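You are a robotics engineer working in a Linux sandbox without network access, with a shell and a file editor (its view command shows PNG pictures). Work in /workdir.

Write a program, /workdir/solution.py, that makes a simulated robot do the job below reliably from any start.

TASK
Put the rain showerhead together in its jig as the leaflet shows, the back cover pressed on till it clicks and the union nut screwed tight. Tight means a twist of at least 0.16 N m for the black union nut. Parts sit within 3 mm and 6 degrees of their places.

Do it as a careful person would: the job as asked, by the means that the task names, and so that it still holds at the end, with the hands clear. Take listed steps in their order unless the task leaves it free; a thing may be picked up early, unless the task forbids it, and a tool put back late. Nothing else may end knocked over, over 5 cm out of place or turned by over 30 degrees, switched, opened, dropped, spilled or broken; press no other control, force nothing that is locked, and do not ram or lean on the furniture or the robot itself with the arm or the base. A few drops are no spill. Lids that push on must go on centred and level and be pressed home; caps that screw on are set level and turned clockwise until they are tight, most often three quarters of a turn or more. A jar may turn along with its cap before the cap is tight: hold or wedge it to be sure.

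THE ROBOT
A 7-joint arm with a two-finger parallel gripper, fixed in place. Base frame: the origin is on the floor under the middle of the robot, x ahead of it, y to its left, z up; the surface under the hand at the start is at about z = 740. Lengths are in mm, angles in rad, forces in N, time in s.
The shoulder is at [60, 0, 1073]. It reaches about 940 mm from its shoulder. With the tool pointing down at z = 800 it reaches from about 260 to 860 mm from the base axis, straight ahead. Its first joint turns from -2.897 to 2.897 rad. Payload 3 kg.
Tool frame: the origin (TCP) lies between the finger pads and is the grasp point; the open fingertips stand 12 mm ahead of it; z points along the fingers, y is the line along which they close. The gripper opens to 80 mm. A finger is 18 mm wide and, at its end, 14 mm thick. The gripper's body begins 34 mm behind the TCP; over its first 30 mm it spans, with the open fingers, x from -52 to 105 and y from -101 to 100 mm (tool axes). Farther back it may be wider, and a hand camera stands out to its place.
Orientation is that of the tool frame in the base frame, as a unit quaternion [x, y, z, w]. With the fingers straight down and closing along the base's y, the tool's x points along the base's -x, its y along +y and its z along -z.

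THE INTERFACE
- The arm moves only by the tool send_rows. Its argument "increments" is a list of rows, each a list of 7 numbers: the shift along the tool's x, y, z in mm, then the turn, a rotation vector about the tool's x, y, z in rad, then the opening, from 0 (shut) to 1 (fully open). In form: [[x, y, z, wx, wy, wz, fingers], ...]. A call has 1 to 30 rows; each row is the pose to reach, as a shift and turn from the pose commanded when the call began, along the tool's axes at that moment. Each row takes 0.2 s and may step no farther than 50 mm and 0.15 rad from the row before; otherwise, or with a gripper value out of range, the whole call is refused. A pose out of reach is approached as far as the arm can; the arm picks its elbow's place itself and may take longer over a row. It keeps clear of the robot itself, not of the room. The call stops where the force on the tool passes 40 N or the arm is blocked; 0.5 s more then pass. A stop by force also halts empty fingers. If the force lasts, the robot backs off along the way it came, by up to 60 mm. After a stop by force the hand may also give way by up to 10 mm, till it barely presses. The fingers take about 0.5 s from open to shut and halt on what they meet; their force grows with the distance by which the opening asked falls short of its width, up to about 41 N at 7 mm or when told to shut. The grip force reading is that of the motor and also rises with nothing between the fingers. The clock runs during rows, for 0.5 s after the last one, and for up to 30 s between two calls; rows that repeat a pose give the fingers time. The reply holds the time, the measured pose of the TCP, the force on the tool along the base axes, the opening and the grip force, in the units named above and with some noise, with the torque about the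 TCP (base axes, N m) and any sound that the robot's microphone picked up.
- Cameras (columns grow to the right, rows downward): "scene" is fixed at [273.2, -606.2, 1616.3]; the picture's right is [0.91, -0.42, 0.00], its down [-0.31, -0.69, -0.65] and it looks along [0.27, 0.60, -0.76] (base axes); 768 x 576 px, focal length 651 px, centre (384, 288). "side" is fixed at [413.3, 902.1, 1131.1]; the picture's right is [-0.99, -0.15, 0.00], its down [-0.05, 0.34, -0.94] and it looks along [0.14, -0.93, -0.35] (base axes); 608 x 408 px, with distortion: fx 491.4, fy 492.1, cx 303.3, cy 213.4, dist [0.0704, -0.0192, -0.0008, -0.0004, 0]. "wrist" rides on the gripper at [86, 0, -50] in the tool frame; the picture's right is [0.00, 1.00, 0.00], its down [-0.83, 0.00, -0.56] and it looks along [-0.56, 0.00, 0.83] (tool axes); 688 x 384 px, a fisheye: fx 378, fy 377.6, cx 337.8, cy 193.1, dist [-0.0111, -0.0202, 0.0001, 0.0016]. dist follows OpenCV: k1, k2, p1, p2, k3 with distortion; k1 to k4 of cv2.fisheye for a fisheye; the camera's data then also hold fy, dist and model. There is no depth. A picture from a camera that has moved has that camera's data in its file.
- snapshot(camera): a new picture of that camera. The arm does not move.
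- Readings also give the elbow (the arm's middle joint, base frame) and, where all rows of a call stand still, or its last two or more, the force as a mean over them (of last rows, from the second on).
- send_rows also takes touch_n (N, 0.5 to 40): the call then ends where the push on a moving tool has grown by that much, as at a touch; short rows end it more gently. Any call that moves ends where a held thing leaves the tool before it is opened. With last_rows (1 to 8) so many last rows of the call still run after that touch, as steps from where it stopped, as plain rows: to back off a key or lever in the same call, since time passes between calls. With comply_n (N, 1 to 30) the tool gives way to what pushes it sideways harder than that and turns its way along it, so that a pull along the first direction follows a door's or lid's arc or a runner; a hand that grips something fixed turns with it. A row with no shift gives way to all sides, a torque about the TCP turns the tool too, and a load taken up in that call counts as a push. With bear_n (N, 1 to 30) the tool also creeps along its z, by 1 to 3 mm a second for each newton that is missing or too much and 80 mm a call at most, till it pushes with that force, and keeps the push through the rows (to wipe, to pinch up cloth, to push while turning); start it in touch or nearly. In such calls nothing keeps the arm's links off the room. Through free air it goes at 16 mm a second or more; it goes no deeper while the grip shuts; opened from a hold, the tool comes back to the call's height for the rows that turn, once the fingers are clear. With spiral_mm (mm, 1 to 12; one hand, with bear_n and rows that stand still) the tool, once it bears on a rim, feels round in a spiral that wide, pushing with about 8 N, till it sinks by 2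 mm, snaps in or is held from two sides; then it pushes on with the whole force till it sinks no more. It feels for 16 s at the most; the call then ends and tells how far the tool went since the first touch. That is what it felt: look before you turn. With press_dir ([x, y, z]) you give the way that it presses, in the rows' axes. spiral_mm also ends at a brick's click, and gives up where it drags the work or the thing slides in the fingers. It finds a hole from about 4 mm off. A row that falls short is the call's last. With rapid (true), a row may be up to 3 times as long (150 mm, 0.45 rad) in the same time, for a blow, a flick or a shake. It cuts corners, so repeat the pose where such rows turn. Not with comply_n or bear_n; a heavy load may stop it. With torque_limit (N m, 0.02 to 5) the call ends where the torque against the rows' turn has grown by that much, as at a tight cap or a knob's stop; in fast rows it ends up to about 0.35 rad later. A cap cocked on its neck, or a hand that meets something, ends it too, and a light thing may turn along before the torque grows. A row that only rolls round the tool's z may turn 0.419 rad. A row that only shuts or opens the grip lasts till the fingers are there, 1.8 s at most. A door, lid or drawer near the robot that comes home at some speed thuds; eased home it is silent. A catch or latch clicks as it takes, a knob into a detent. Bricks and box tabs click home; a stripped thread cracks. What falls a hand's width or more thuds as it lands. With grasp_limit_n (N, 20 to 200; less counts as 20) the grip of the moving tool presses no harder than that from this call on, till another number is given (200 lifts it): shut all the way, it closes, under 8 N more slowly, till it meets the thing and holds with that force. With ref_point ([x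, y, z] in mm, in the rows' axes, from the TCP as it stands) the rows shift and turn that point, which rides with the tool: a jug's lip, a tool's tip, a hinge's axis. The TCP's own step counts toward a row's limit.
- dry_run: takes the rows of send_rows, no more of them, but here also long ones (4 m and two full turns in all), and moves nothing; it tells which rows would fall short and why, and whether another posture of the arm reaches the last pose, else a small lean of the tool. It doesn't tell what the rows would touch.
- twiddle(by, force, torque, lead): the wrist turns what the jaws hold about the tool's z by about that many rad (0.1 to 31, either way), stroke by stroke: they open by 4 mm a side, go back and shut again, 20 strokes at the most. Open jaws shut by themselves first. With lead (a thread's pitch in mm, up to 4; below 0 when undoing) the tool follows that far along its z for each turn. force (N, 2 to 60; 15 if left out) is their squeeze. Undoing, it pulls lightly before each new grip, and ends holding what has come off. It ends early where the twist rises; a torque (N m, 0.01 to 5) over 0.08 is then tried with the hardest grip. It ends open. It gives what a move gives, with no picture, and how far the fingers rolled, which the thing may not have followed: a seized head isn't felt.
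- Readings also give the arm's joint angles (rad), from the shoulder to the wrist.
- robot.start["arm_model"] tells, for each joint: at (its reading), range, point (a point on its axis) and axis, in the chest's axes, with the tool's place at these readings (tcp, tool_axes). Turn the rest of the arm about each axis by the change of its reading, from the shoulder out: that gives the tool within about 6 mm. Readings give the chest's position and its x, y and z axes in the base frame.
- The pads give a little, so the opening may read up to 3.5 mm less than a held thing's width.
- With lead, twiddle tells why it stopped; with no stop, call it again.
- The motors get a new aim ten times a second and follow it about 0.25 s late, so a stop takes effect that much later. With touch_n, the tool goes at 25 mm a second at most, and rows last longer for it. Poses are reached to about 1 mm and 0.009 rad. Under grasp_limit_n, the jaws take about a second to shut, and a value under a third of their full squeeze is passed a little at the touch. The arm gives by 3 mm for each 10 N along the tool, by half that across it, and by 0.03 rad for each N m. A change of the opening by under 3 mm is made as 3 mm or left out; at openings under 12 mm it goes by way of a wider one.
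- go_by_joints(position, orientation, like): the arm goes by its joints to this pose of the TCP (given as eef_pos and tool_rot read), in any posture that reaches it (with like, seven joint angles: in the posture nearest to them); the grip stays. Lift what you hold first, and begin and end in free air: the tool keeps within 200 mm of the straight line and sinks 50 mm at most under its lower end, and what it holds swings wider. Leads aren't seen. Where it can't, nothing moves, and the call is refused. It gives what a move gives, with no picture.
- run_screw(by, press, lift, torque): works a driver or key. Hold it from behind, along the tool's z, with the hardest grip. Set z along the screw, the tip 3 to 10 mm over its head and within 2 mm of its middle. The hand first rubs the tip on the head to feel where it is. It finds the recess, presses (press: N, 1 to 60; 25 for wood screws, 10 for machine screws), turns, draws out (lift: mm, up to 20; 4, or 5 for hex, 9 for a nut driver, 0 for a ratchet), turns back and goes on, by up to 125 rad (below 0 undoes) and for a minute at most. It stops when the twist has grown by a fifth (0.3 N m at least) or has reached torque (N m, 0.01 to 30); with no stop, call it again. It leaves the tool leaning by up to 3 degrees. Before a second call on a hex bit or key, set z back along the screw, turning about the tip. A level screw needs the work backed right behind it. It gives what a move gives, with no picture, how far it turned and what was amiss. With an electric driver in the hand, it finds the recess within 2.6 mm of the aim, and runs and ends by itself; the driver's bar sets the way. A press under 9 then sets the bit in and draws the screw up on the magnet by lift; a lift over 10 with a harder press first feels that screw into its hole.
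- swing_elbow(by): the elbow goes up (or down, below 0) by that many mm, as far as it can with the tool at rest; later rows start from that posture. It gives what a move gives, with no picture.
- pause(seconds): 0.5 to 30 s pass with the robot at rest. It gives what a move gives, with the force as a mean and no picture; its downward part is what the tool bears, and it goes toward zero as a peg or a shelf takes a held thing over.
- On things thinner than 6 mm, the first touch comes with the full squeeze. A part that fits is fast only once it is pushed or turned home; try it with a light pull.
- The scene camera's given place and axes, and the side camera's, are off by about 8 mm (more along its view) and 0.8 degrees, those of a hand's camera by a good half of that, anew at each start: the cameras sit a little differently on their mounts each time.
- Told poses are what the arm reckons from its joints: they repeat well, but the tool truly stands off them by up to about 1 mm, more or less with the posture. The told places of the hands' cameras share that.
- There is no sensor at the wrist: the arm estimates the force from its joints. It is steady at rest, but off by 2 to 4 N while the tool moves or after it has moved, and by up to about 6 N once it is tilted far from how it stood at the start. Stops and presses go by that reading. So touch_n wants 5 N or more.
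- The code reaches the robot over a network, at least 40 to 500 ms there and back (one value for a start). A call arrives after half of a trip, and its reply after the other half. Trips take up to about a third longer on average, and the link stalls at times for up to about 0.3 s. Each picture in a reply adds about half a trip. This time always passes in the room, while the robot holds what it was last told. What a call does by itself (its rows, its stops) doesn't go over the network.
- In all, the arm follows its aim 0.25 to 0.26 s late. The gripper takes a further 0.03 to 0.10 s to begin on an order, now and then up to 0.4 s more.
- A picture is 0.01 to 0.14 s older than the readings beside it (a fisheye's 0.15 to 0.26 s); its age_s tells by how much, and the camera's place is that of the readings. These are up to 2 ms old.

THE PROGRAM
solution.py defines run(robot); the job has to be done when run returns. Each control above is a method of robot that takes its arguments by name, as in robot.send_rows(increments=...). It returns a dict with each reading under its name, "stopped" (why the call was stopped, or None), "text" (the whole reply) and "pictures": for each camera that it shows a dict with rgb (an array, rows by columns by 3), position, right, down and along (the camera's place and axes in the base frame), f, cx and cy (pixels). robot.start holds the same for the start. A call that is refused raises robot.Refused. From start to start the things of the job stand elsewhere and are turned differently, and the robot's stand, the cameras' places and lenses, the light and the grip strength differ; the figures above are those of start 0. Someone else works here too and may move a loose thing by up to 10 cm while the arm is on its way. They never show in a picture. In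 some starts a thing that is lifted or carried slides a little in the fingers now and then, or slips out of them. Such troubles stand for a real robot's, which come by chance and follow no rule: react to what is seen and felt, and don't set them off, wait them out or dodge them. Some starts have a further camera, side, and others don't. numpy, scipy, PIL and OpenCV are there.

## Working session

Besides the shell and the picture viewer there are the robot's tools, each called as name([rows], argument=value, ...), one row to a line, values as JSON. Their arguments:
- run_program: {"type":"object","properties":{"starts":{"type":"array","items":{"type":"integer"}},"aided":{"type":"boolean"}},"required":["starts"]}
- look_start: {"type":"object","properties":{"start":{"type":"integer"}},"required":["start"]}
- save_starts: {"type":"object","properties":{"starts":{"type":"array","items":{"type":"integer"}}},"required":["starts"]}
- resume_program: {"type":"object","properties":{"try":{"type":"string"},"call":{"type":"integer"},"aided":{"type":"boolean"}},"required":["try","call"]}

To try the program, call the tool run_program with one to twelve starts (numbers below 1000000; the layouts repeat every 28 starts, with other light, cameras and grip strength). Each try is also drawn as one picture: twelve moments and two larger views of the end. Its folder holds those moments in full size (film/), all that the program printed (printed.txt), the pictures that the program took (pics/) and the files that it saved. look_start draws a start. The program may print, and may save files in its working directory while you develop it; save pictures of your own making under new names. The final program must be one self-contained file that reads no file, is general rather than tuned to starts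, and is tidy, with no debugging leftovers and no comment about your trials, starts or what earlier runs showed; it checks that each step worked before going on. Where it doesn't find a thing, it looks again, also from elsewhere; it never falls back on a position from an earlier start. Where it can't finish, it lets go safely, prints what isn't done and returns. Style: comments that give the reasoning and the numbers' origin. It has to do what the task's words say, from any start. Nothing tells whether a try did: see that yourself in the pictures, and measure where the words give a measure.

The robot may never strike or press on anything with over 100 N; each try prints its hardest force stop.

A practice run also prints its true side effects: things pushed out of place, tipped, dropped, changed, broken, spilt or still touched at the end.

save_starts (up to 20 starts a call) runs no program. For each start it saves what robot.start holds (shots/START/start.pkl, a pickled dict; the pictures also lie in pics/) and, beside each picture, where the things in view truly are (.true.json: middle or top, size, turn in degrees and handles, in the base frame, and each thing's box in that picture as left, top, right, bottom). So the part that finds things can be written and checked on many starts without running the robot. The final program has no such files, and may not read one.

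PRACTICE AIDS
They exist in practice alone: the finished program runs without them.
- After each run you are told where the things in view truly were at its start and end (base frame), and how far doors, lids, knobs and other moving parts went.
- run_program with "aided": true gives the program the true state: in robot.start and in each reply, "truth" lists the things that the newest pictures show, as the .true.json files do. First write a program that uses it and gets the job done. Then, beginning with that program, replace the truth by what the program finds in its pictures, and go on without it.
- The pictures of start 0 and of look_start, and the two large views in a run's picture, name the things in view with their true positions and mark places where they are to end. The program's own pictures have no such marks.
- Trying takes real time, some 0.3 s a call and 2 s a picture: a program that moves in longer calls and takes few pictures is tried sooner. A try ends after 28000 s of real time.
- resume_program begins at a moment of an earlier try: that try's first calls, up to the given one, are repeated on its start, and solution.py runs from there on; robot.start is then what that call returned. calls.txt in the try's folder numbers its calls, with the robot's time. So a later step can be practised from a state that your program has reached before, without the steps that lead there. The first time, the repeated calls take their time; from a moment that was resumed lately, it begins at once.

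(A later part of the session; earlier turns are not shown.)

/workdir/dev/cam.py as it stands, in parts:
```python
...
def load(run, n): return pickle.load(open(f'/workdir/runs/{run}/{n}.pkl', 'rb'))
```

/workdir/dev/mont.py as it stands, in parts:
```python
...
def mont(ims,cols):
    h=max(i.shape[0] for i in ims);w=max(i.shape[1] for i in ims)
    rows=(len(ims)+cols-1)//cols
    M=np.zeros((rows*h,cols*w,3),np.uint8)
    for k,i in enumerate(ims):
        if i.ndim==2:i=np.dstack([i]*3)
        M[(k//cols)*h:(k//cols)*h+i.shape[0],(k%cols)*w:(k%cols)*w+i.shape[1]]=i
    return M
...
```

```bash
cd /workdir; ls; ls dev runs; cat dev/base.py; cat dev/cam.py
```

```text
dev
pics
runs
shots
solution.py
start0
dev:
D.pkl
a.png
b.png
base.py
cal1.py
cal2.py
cam.py
log.sh
m0.jpg
m1.jpg
m2.jpg
m3.jpg
m4.jpg
mont.py
sect.py
x24.npy

runs:
003_start24
004_start24
005_start8
006_start8
007_start8
008_start8
009_start8
010_start8
011_start8
import numpy as np, cv2, pickle, time
from scipy.spatial.transform import Rotation as Rot

def down(yaw, lean=0.0):
    """tool down; yaw = direction in which the camera looks"""
    R0 = np.diag([-1., 1., -1.])
    return Rot.from_euler('z', yaw).as_matrix() @ Rot.from_euler('y', -lean).as_matrix() @ R0

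def brief(r):
    skip = ('stops so far', 'text', 'truth', 'pictures', 'elbow', 'chest position', 'chest axes', 'joint angles', "joints allow a turn about the tool's z of")
    return ' '.join(f'{k}={v}' for k, v in r.items() if k not in skip and v is not None and not k.startswith('stopped in'))

class Arm:
    def __init__(s, robot):
        s.r = robot; s.last = robot.start
        s.p = np.array(robot.start['eef_pos'], float)
        s.R = Rot.from_quat(robot.start['tool_rot']).as_matrix()
        s.g = min(1., robot.start['grip_width']/80)
        s.n = 0
    def meas(s):
        return np.array(s.last['eef_pos'], float), Rot.from_quat(s.last['tool_rot']).as_matrix()
    def go(s, p, R=None, g=None, step=40., rstep=0.13, hold=0, show=True, **kw):
        p = np.array(p, float); R = s.R if R is None else R
        g = s.g if g is None else g
        while True:
            d = s.R.T @ (p - s.p); w = Rot.from_matrix(s.R.T @ R).as_rotvec()
            n = max(1, int(np.ceil(max(np.linalg.norm(d)/step, np.linalg.norm(w)/rstep))))
            m = min(n, 30-hold)
            rows = [[*(d*(i+1)/n), *(w*(i+1)/n), g] for i in range(m)]
            if m == n: rows += [rows[-1]]*hold
            rows = [[float(v) for v in r] for r in rows]
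            s.last = s.r.send_rows(increments=rows, **kw)
            s.g = g
            s.p = s.p + s.R @ (d*m/n); s.R = s.R @ Rot.from_rotvec(w*m/n).as_matrix()
            if show: print('GO', s.p.round(1), '->', brief(s.last))
            if s.last['stopped'] or 'out of reach' in s.last['text']:
                s.p, s.R = s.meas(); return s.last
            if m == n: return s.last
    def snap(s, name, cam='wrist'):
        r = s.r.snapshot(camera=cam)
        pic = r['pictures'][cam]
        pickle.dump({'pic': pic, 'reply': {k: v for k, v in r.items() if k != 'pictures'}, 'last': {k: v for k, v in s.last.items() if k != 'pictures'}}, open(f'{name}.pkl', 'wb'))
        return r
CAM = np.array([86., 0, -50]); ALONG = np.array([-.56, 0, .83])
def view(target, dist, R):
    return np.array(target) - R @ (CAM + ALONG*dist)
D = np.radians
def wrap(a, per=2*np.pi): return (a + per/2) % per - per/2
def tr(r, name): return [t for t in r.get('truth', []) if name in t['name']]
def show(r, name):
    for t in tr(r, name): print('   TRUTH', t['name'], t['centre'], t['yaw'], t['tilt'], t['foot_top_z'])

def pick(a, t, yawf, z, op, name, **kw):
    for i in range(3):
        c = t['centre']; R = down(yawf(t))
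        if a.p[2] < 859: a.go([*a.p[:2], 870])
        a.go([*c[:2], 870], R, g=op/80, hold=2); r = a.snap(name+'_over')
        t2 = min(tr(r, t['name']), key=lambda u: np.hypot(*(np.array(u['centre'])-c)[:2]))
        if t2['centre'] == c: break
        t = t2; print('MOVED', t)
    a.go([*c[:2], z+45], hold=2); a.snap(name+'_near')
    a.go([*c[:2], z+8]); a.go([*c[:2], z], step=4, touch_n=8)
    a.go(a.p, g=0, hold=2, **kw); a.snap(name+'_grip')
    a.go([*c[:2], 870], hold=1); show(a.snap(name+'_up'), t['name'])
    assert a.last['grip_width'] > 3
def place(a, xy, yaw, z, op, name, tn, up=16, over=3):
    a.go([*xy, 870], down(yaw)); a.go([*xy, z+up], hold=2); show(a.snap(name+'_hover'), tn)
    a.go([*xy, z-over], step=2, touch_n=7); a.go(a.p, hold=2); show(a.snap(name+'_in'), tn)
    a.go(a.p, g=op/80, hold=1); a.go([*xy, 880], hold=1); r = a.snap(name+'_done'); show(r, tn); show(r, 'face')
import numpy as np, cv2, pickle
from scipy.spatial.transform import Rotation as Rot
class Cam:
    def __init__(s, pic, mount=None):
        s.pic = pic; s.rgb = pic['rgb']
        R = np.c_[pic['right'], pic['down'], pic['along']]
        u, _, vt = np.linalg.svd(R); R = u @ vt
        s.p = np.array(pic['position'], float); s.R = R
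        if mount is not None:
            s.p = s.p + R @ mount[:3]; s.R = R @ Rot.from_rotvec(mount[3:]).as_matrix()
        s.f = np.array([pic['f'], pic.get('fy', pic['f'])]); s.c = np.array([pic['cx'], pic['cy']])
        s.k = pic.get('dist'); s.model = pic.get('model')
    def proj(s, P):
        q = (np.asarray(P, float) - s.p) @ s.R
        if s.model == 'fisheye':
            r = np.hypot(q[..., 0], q[..., 1]) + 1e-12; t = np.arctan2(r, q[..., 2]); t2 = t*t; k = s.k
            d = t*(1 + t2*(k[0] + t2*(k[1] + t2*(k[2] + t2*k[3]))))
            return q[..., :2]*(d/r)[..., None]*s.f + s.c
        return q[..., :2]/q[..., 2:]*s.f + s.c
    def ray(s, uv):
        m = (np.asarray(uv, float) - s.c)/s.f
        if s.model == 'fisheye':
            d = np.linalg.norm(m, axis=-1) + 1e-12; t = d.copy(); k = s.k
            for _ in range(10):
                t2 = t*t; t = d/(1 + t2*(k[0] + t2*(k[1] + t2*(k[2] + t2*k[3]))))
            q = np.concatenate([m*(np.sin(t)/d)[..., None], np.cos(t)[..., None]], -1)
        else: q = np.concatenate([m, np.ones(m.shape[:-1] + (1,))], -1)
        return q @ s.R.T
    def hit(s, uv, z):
        r = s.ray(uv); return s.p + r*((z - s.p[2])/r[..., 2])[..., None]
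    def ortho(s, c, yaw, z, half, res):
        hx, hy = half
        X, Y = np.meshgrid(np.arange(-hx, hx+1e-6, res), np.arange(-hy, hy+1e-6, res))
        co, si = np.cos(yaw), np.sin(yaw)
        P = np.stack([c[0]+co*X-si*Y, c[1]+si*X+co*Y, 0*X+z], -1)
        uv = s.proj(P).astype(np.float32)
        return cv2.remap(s.rgb, uv[..., 0], uv[..., 1], cv2.INTER_CUBIC)
def load(run, n): return pickle.load(open(f'/workdir/runs/{run}/{n}.pkl', 'rb'))
```

```bash
cd /workdir; cat dev/cal2.py; cat dev/log.sh; cat dev/mont.py; cat shots/0/pics/000_scene.true.json | head -c 5000
```

```text
import sys; sys.path.insert(0,'dev')
from cam import *; from mont import mont
from scipy.optimize import least_squares
from scipy.spatial import cKDTree
np.set_printoptions(precision=3,suppress=True,linewidth=150)
run='004_start24'
pics=[load(run,f'cal_{k:02d}')['pic'] for k in range(15)]
D=pickle.load(open('dev/D.pkl','rb'))
def grid(g):
    a,b,r,p=g
    return np.array([[c+j*r,i*p,0] for c in(-b,-a,a,b) for j in(-1,0,1) for i in range(-5,6)])
def world(x): return grid(x[10:14])@Rot.from_euler('z',x[9]).as_matrix().T+x[6:9]
x=np.r_[np.zeros(6),643,-94,754,0,24,63.5,8,14]
for tol in (7,5,3,2,2):
    M=[]
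    for p,d in zip(pics,D):
        uv=Cam(p,x[:6]).proj(world(x)); 
        if tol==7:
            best=max(((np.exp(-cKDTree(d).query(uv+[i,j])[0]**2/4).sum(),i,j) for i in range(-10,11) for j in range(-10,11))); uv=uv+best[1:]; t=3
        else: t=tol
        ds,ix=cKDTree(d).query(uv); ok=ds<t; M.append((np.where(ok)[0],d[ix[ok]]))
    f=lambda x:np.concatenate([(Cam(p,x[:6]).proj(world(x)[i])-d).ravel() for p,(i,d) in zip(pics,M)])
    r=least_squares(f,x,loss='soft_l1',f_scale=.3,x_scale='jac'); x=r.x
    print(tol,len(r.fun)//2,r.fun.std(),x[:3],np.degrees(x[3:6]),x[6:9],np.degrees(x[9]),x[10:])
W=world(x)
for p,(i,d) in zip(pics,M):
    e=Cam(p,x[:6]).proj(W[i])-d
    g=lambda y:(Cam(p,x[:6]).proj((W[i]-x[6:9])@Rot.from_rotvec(y[3:]).as_matrix().T+x[6:9]+y[:3])-d).ravel()
    r=least_squares(g,np.zeros(6),loss='soft_l1',f_scale=.3)
    print(len(i),e.mean(0),e.std(0),'free:',r.x[:3],np.degrees(r.x[3:]),round(r.fun.std(),3))
np.save('dev/x24.npy',x)
c=Cam(pics[1],x[:6]); 
im=c.ortho(x[6:8],x[9],x[8],(110,110),.2); im=(255*(im/255.)**.6).astype('uint8')
cv2.imwrite('dev/a.png',im[:,:,::-1])
sed -e 's/tool_rot=\[[^]]*\] //; s/moment=\[[^]]*\] //; s/stops so far=[0-9]*, the hardest at [0-9]* N//; s/; the commanded pose now lies.*as far along as the tool got/;/; s/grip_width/w/; s/grip_force/gf/; s/ft_force/F/; s/eef_pos=//; s/mean force=\[[^]]*\] //; s/time=//' $1
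import pickle,cv2,numpy as np,sys
def mont(ims,cols):
    h=max(i.shape[0] for i in ims);w=max(i.shape[1] for i in ims)
    rows=(len(ims)+cols-1)//cols
    M=np.zeros((rows*h,cols*w,3),np.uint8)
    for k,i in enumerate(ims):
        if i.ndim==2:i=np.dstack([i]*3)
        M[(k//cols)*h:(k//cols)*h+i.shape[0],(k%cols)*w:(k%cols)*w+i.shape[1]]=i
    return M
if __name__=='__main__':
  for j,rng in enumerate([range(0,6),range(6,12),range(12,18),range(18,24),range(24,28)]):
    ims=[]
    for k in rng:
        s=pickle.load(open(f'shots/{k}/start.pkl','rb'))
        im=s['pictures']['scene']['rgb'][:,:,::-1].copy()
        cv2.putText(im,str(k),(10,30),0,1,(0,255,255),2)
        ims.append(im)
    cv2.imwrite(f'dev/m{j}.jpg',mont(ims,3),[1,92])
{"time_s": 0.0, "things": [{"name": "grey nozzle strip", "centre": [481.0, 259.0, 747.0], "size": [156.0, 28.0, 15.0], "yaw": 135.0, "tilt": 0, "foot_top_z": [740.0, 755.0], "box": [254, 218, 336, 250]}, {"name": "blue nozzle strip", "centre": [610.0, 227.0, 747.0], "size": [156.0, 28.0, 15.0], "yaw": -98.0, "tilt": 0, "foot_top_z": [740.0, 755.0], "box": [347, 197, 383, 256]}, {"name": "blue nozzle strip", "centre": [485.0, 82.0, 747.0], "size": [156.0, 28.0, 15.0], "yaw": -116.0, "tilt": 0, "foot_top_z": [740.0, 755.0], "box": [319, 265, 343, 337]}, {"name": "grey nozzle strip", "centre": [711.0, 229.0, 747.0], "size": [156.0, 28.0, 15.0], "yaw": 105.0, "tilt": 0, "foot_top_z": [740.0, 755.0], "box": [381, 185, 444, 236]}, {"name": "white water spreader", "centre": [499.0, 400.0, 745.0], "size": [26.0, 144.0, 10.0], "yaw": 99.0, "tilt": 0, "foot_top_z": [740.0, 750.0], "box": [244, 168, 314, 204]}, {"name": "green flow limiter", "centre": [417.0, -190.0, 746.0], "size": [20.0, 20.0, 12.0], "yaw": 107.0, "tilt": 0, "foot_top_z": [740.0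, 752.0], "box": [350, 438, 363, 454]}, {"name": "red strainer washer", "centre": [698.0, -163.0, 745.0], "size": [20.0, 20.0, 10.0], "yaw": 150.0, "tilt": 0, "foot_top_z": [740.0, 750.0], "box": [507, 358, 520, 372]}, {"name": "chrome ball joint", "centre": [472.0, -70.0, 762.0], "size": [25.0, 25.0, 44.0], "yaw": -150.0, "tilt": 0, "foot_top_z": [740.0, 784.0], "box": [351, 351, 367, 376]}, {"name": "shower back cover", "centre": [624.0, -354.0, 766.0], "size": [180.0, 180.0, 53.0], "yaw": -97.0, "tilt": 0, "foot_top_z": [740.0, 793.0], "box": [455, 411, 637, 576]}, {"name": "black union nut", "centre": [637.0, -145.0, 754.0], "size": [42.0, 42.0, 28.0], "yaw": 134.0, "tilt": 0, "foot_top_z": [740.0, 768.0], "box": [460, 351, 489, 382]}]}
```

View /workdir/start0/pics/000_scene.png

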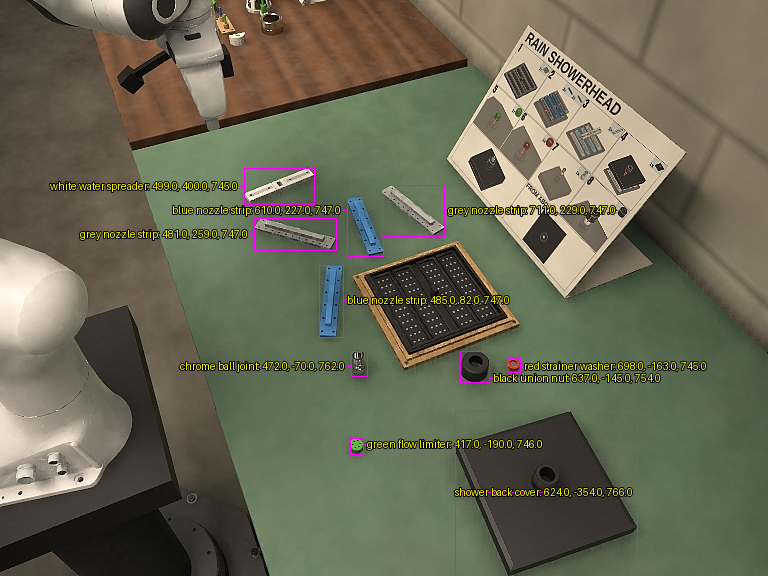

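```bash
cd /workdir; ls runs/004_start24 runs/006_start8 runs/007_start8 | head -200; cat > dev/sheet.py <<'E'
import sys; sys.path.insert(0,'/workdir/dev')
from cam import *; from mont import mont
def sheet(items,cols=3,out='/workdir/dev/a.png',gamma=1):
    ims=[]
    for run,n in items:
        im=load(run,n)['pic']['rgb'][:,:,::-1].copy()
        im=(255*(im/255.)**gamma).astype('uint8')
        cv2.putText(im,n,(5,15),0,.5,(0,255,255),1); ims.append(im)
    cv2.imwrite(out,mont(ims,cols))
if __name__=='__main__':
    sheet([(sys.argv[1],n) for n in sys.argv[2:]],2)
E
python dev/sheet.py 006_start8 strip0_over strip0_near strip0_up strip0_hover strip1_hover strip1_done white_near white_hover
```

```text
runs/004_start24:
ball0.pkl
ball1.pkl
ball2.pkl
blue0.pkl
blue1.pkl
blue2.pkl
blue3.pkl
cal_00.pkl
cal_01.pkl
cal_02.pkl
cal_03.pkl
cal_04.pkl
cal_05.pkl
cal_06.pkl
cal_07.pkl
cal_08.pkl
cal_09.pkl
cal_10.pkl
cal_11.pkl
cal_12.pkl
cal_13.pkl
cal_14.pkl
calls.txt
cover0.pkl
cover1.pkl
cover2.pkl
film
film.png
fing0.pkl
fing20.pkl
fing40.pkl
fing80.pkl
green0.pkl
green1.pkl
grey0.pkl
grey1.pkl
hand_scene.pkl
hand_side.pkl
hand_side1.pkl
hand_side2.pkl
nut0.pkl
nut1.pkl
nut2.pkl
pics
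printed.txt
red0.pkl
red1.pkl
solution.py
white0.pkl
white1.pkl
white2.pkl

runs/006_start8:
cal_00.pkl
cal_01.pkl
cal_02.pkl
cal_03.pkl
cal_04.pkl
calls.txt
cover_done.pkl
cover_grip.pkl
cover_hover.pkl
cover_in.pkl
cover_near.pkl
cover_over.pkl
cover_p0.pkl
cover_p1.pkl
cover_p2.pkl
cover_p3.pkl
cover_p4.pkl
cover_p5.pkl
cover_up.pkl
film
film.png
pics
printed.txt
solution.py
strip0_done.pkl
strip0_grip.pkl
strip0_hover.pkl
strip0_in.pkl
strip0_near.pkl
strip0_over.pkl
strip0_up.pkl
strip1_done.pkl
strip1_grip.pkl
strip1_hover.pkl
strip1_in.pkl
strip1_near.pkl
strip1_over.pkl
strip1_up.pkl
strip2_done.pkl
strip2_grip.pkl
strip2_hover.pkl
strip2_in.pkl
strip2_near.pkl
strip2_over.pkl
strip2_up.pkl
strip3_done.pkl
strip3_grip.pkl
strip3_hover.pkl
strip3_in.pkl
strip3_near.pkl
strip3_over.pkl
strip3_up.pkl
white_done.pkl
white_grip.pkl
white_hover.pkl
white_in.pkl
white_near.pkl
white_over.pkl
white_up.pkl

runs/007_start8:
ball_done.pkl
ball_grip.pkl
ball_hover.pkl
ball_in.pkl
ball_near.pkl
ball_over.pkl
ball_up.pkl
calls.txt
film
film.png
green_done.pkl
green_grip.pkl
green_hover.pkl
green_in.pkl
green_near.pkl
green_over.pkl
green_up.pkl
neck_0_-30.pkl
neck_0_0.pkl
neck_0_25.pkl
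neck_90_25.pkl
nut_grip.pkl
nut_hover.pkl
nut_in.pkl
nut_near.pkl
nut_over.pkl
nut_up.pkl
pics
printed.txt
red_done.pkl
red_grip.pkl
red_hover.pkl
red_in.pkl
red_near.pkl
red_over.pkl
red_up.pkl
scene.pkl
solution.py
```

View /workdir/dev/a.png

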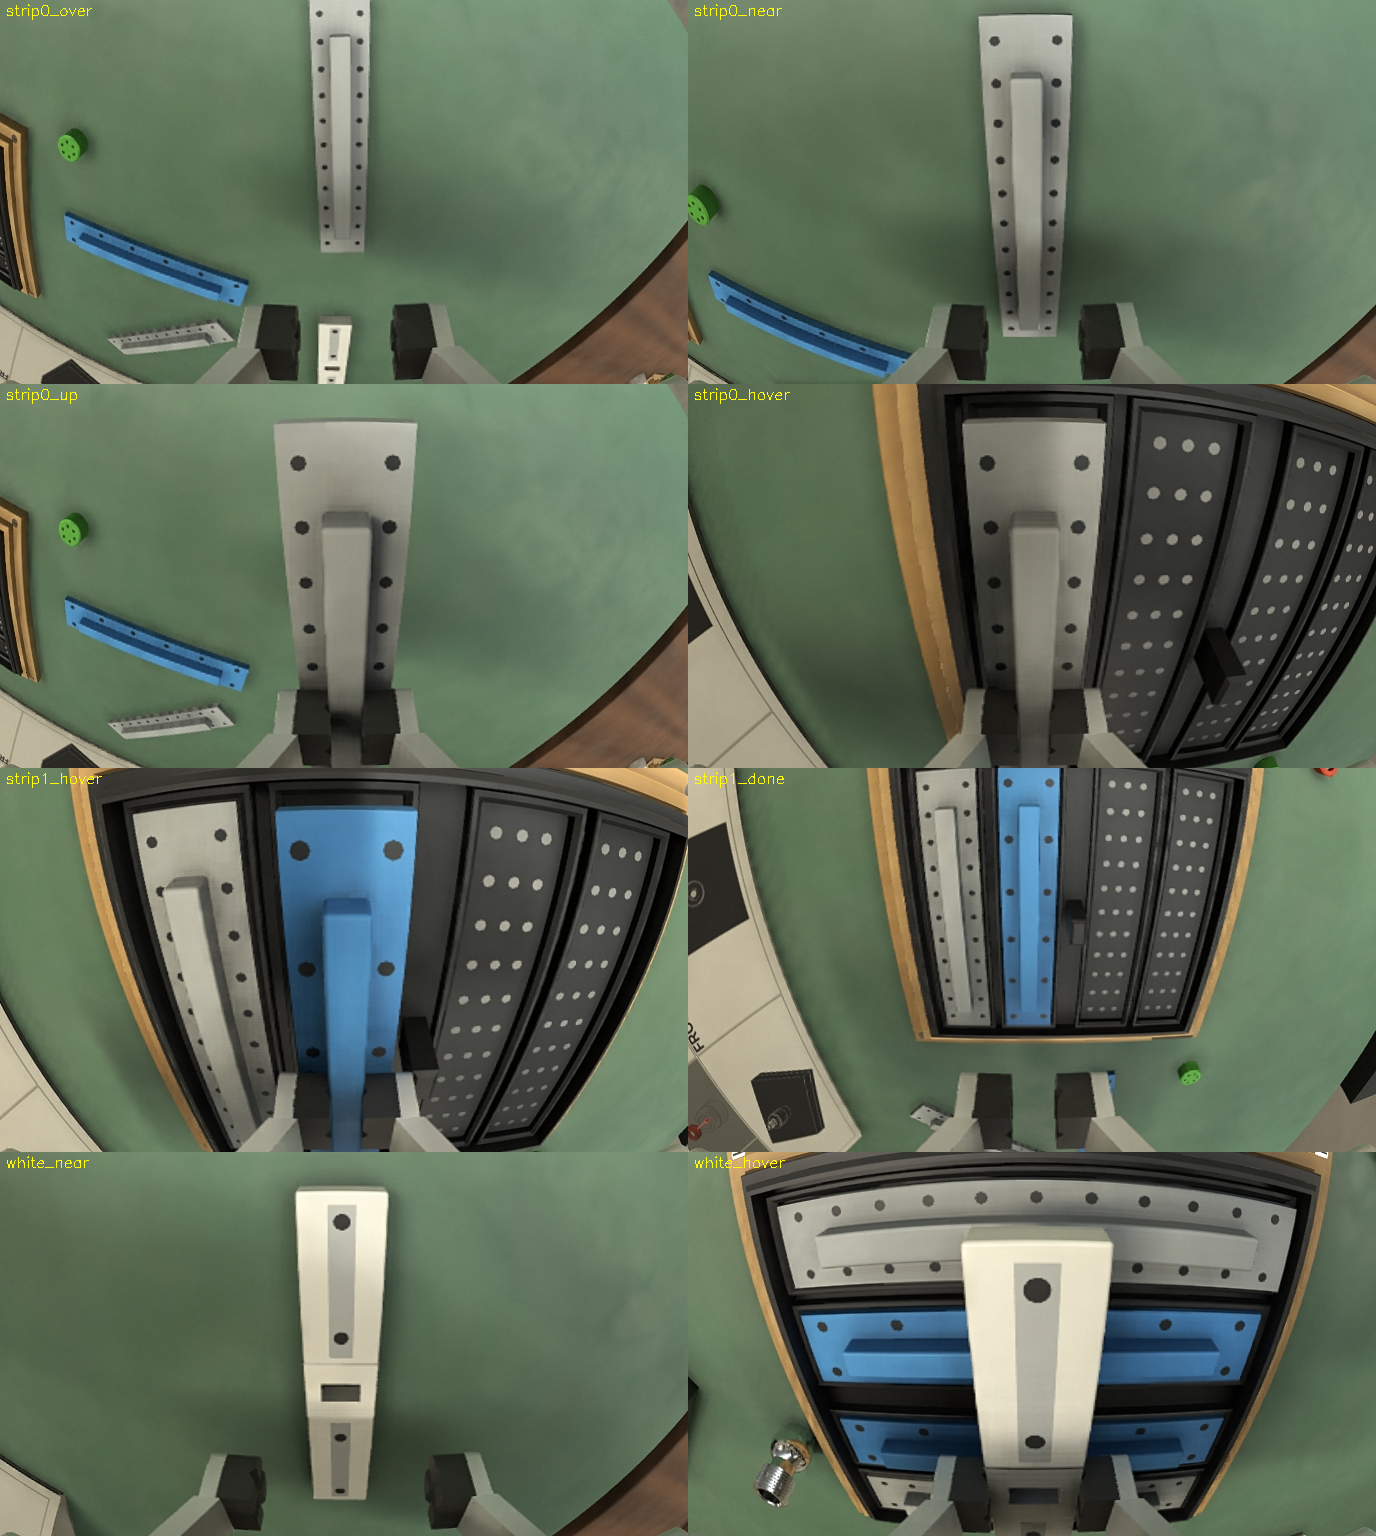

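```bash
cd /workdir; python - <<'E'
import sys; sys.path.insert(0,'dev')
from sheet import *
sheet([('006_start8',n) for n in 'cover_over cover_near cover_hover cover_done'.split()]+[('007_start8',n) for n in 'neck_0_0 neck_0_25 green_near green_hover'.split()],2)
sheet([('007_start8',n) for n in 'green_done red_near red_hover red_done ball_near ball_hover ball_done nut_near nut_hover nut_in'.split()],2,'dev/b.png')
E
```

```text
(no output)
```

View /workdir/dev/a.png

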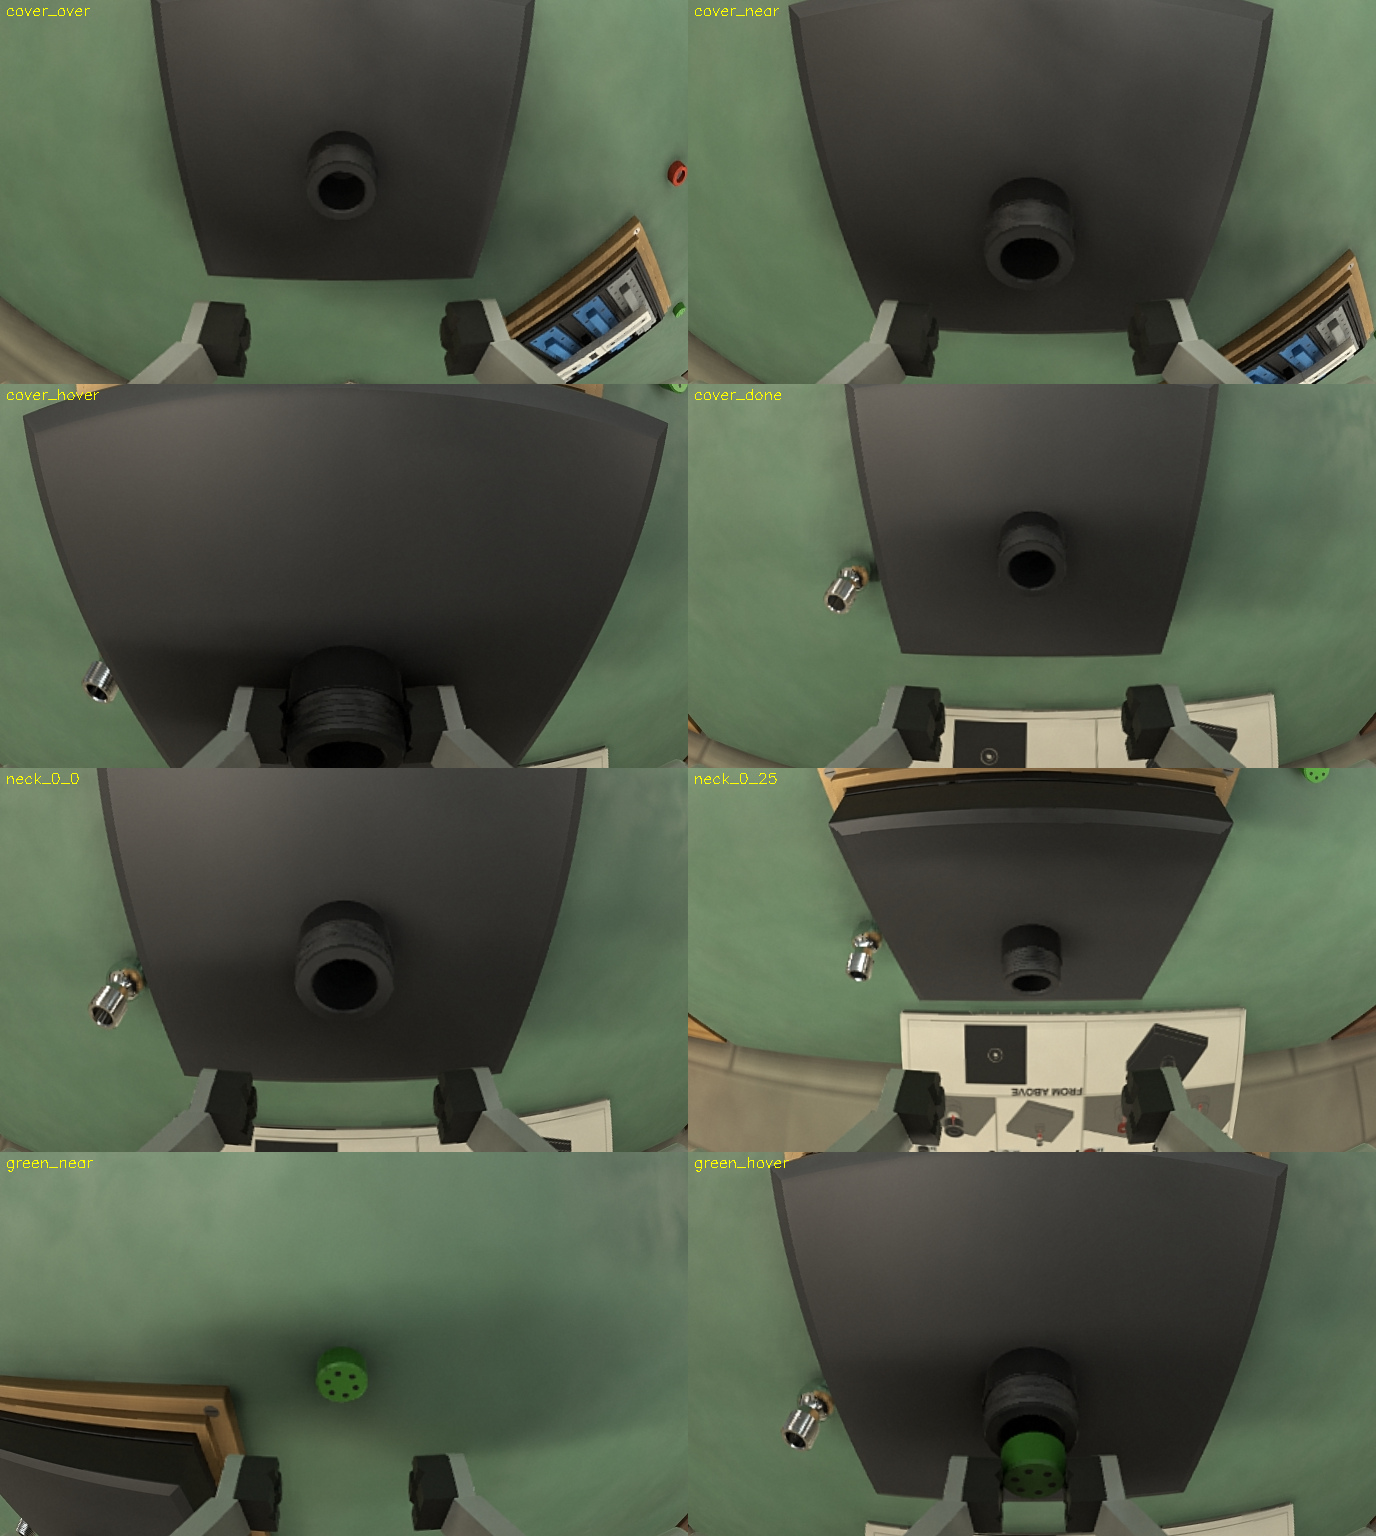

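View /workdir/dev/b.png

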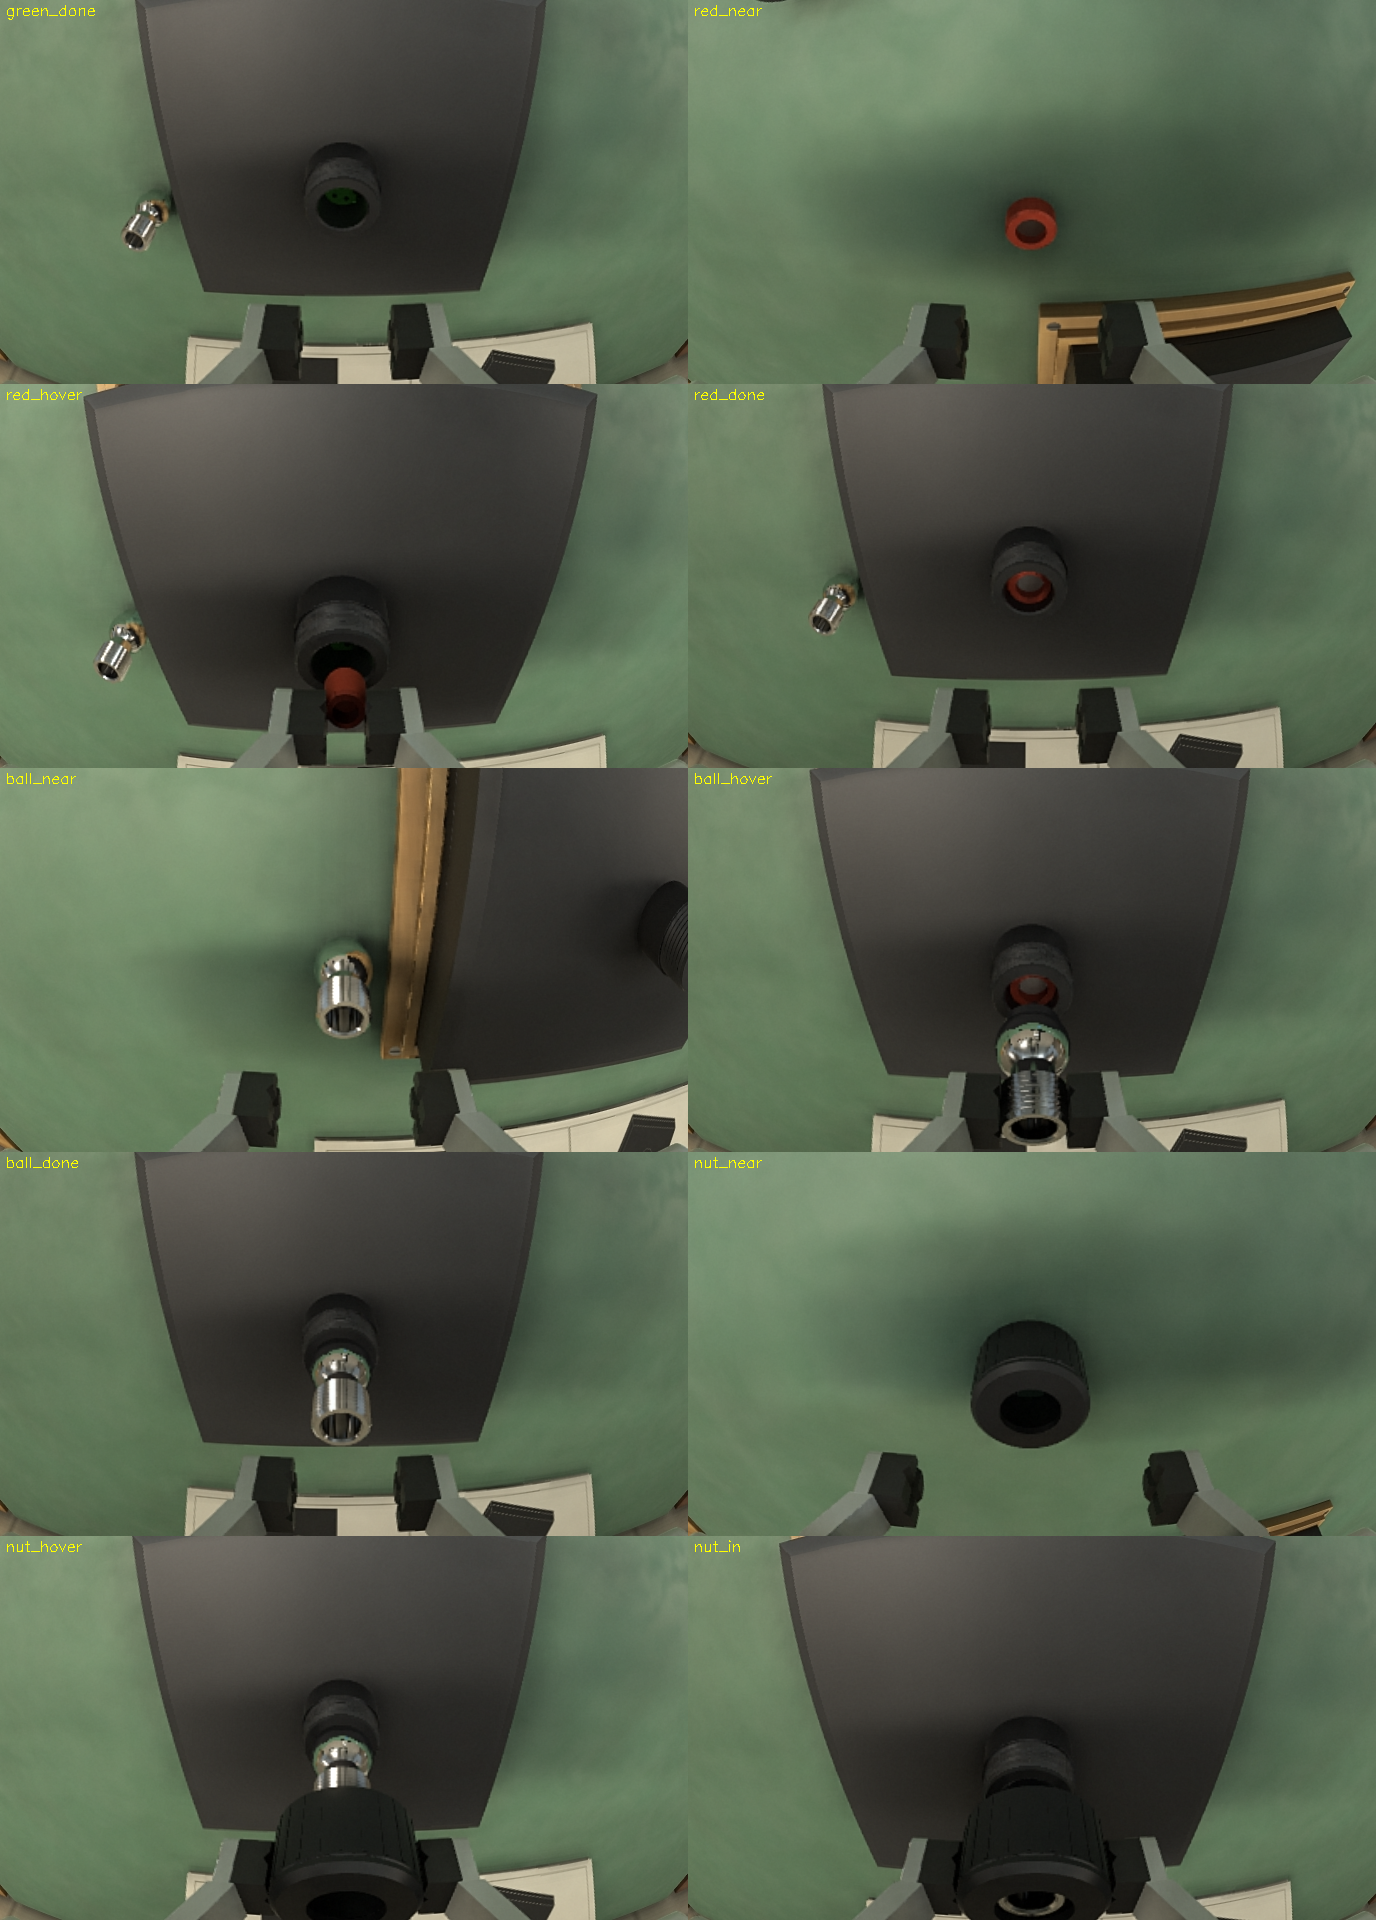

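```bash
cd /workdir; python - <<'E'
import sys,json; sys.path.insert(0,'dev')
from cam import *; from mont import mont
np.set_printoptions(precision=2,suppress=True,linewidth=170)
ims=[]
for k in range(28):
    s=pickle.load(open(f'shots/{k}/start.pkl','rb'))
    out=[]
    for c in('scene','wrist'):
        im=s['pictures'][c]['rgb'].astype(float)+4
        a=np.log(im[...,0]/im[...,1]);b=np.log(im[...,2]/im[...,1])
        m=(a<-.1)&(b<-.1)
        out+= [np.median(im[m],0),np.array([np.median(a[m]),np.median(b[m]),m.mean()])]
    print(k,np.array(s['eef_pos']).round(),*out)
    im=cv2.resize(s['pictures']['wrist']['rgb'][:,:,::-1],None,fx=.5,fy=.5,interpolation=cv2.INTER_AREA);cv2.putText(im,str(k),(5,20),0,.7,(0,255,255),2);ims.append(im)
cv2.imwrite('dev/a.png',mont(ims,4))
print(s['pictures']['wrist']['right'],s['pictures']['wrist']['position'],s['pictures']['scene'].keys(),s.keys())
E
```

```text
0 [ 378.  304. 1026.] [101. 118.  91.] [-0.16 -0.26  0.41] [102. 123.  97.] [-0.19 -0.24  0.67]
1 [ 506.   86. 1019.] [117. 134. 107.] [-0.14 -0.23  0.38] [103. 123.  98.] [-0.17 -0.21  0.62]
2 [ 458. -160. 1014.] [103. 125. 102.] [-0.19 -0.2   0.41] [112. 138. 114.] [-0.2  -0.18  0.66]
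3 [ 437.  313. 1040.] [100. 123.  97.] [-0.21 -0.23  0.35] [103. 129. 104.] [-0.23 -0.22  0.55]
4 [ 433.  179. 1072.] [108. 127. 104.] [-0.17 -0.21  0.38] [101. 118.  95.] [-0.16 -0.22  0.65]
5 [ 158.  503. 1081.] [102. 120.  94.] [-0.17 -0.25  0.47] [ 91. 101.  73.] [-0.11 -0.32  0.07]
6 [ 370. -170. 1040.] [106. 125.  99.] [-0.16 -0.23  0.35] [114. 129.  97.] [-0.12 -0.28  0.44]
7 [ 495. -154. 1090.] [78. 91. 70.] [-0.15 -0.26  0.49] [71. 84. 65.] [-0.19 -0.25  0.57]
8 [ 399. -186. 1001.] [111. 131. 104.] [-0.17 -0.23  0.41] [100. 123.  96.] [-0.19 -0.25  0.72]
9 [  55.  446. 1009.] [114. 139. 118.] [-0.19 -0.16  0.38] [ 96. 121. 105.] [-0.24 -0.15  0.6 ]
10 [ 451.   20. 1024.] [112. 133. 107.] [-0.17 -0.22  0.38] [120. 137. 102.] [-0.13 -0.3   0.56]
11 [ 464. -139. 1053.] [ 90. 114. 100.] [-0.23 -0.13  0.45] [105. 129. 112.] [-0.2  -0.14  0.57]
12 [ 435. -215. 1009.] [ 95. 117.  97.] [-0.2  -0.19  0.42] [ 99. 121.  97.] [-0.2  -0.21  0.71]
13 [ 467.   60. 1022.] [111. 131. 104.] [-0.16 -0.23  0.43] [112. 140. 116.] [-0.22 -0.18  0.64]
14 [ 369. -315. 1066.] [114. 137. 115.] [-0.18 -0.17  0.45] [114. 138. 116.] [-0.18 -0.16  0.69]
15 [398. 395. 987.] [126. 160. 126.] [-0.24 -0.24  0.42] [123. 149. 123.] [-0.2  -0.2   0.58]
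16 [ 464. -142. 1003.] [107. 125.  97.] [-0.15 -0.25  0.42] [101. 121.  94.] [-0.17 -0.25  0.68]
17 [ 357.  431. 1028.] [109. 133. 104.] [-0.19 -0.23  0.44] [ 89. 110.  89.] [-0.21 -0.21  0.7 ]
18 [ 390.  128. 1092.] [139. 157. 120.] [-0.12 -0.27  0.25] [146. 170. 133.] [-0.15 -0.24  0.64]
19 [ 285.  430. 1036.] [139. 168. 128.] [-0.17 -0.26  0.45] [103. 120.  92.] [-0.15 -0.26  0.49]
20 [ 235.  390. 1070.] [118. 138. 111.] [-0.16 -0.21  0.33] [113. 135. 109.] [-0.17 -0.21  0.58]
21 [ 384. -233. 1058.] [ 97. 111.  87.] [-0.14 -0.24  0.45] [116. 138. 110.] [-0.16 -0.22  0.7 ]
22 [ 396.  105. 1083.] [102. 118.  91.] [-0.15 -0.26  0.52] [107. 130. 102.] [-0.18 -0.23  0.51]
23 [459. 158. 988.] [147. 182. 151.] [-0.21 -0.18  0.51] [122. 149. 121.] [-0.19 -0.2   0.62]
24 [ 520.   12. 1015.] [130. 155. 122.] [-0.17 -0.22  0.38] [109. 125.  96.] [-0.14 -0.26  0.51]
25 [ 367. -267.  993.] [115. 137. 111.] [-0.17 -0.22  0.37] [113. 137. 112.] [-0.19 -0.21  0.57]
26 [419.  32. 989.] [ 92. 114.  93.] [-0.21 -0.2   0.38] [ 96. 124. 103.] [-0.26 -0.19  0.75]
27 [ 346. -340. 1000.] [ 94. 109.  86.] [-0.15 -0.24  0.41] [113. 131. 102.] [-0.15 -0.24  0.75]
[ 0.  1. -0.] [ 260.1 -340.7 1050.7] dict_keys(['position', 'right', 'down', 'along', 'f', 'cx', 'cy', 'age_s', 'rgb']) dict_keys(['stopped', 'text', 'time', 'eef_pos', 'tool_rot', 'ft_force', 'moment', 'grip_width', 'grip_force', 'joint angles', 'elbow', 'chest position', 'chest axes', 'pictures', 'arm_model'])
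```

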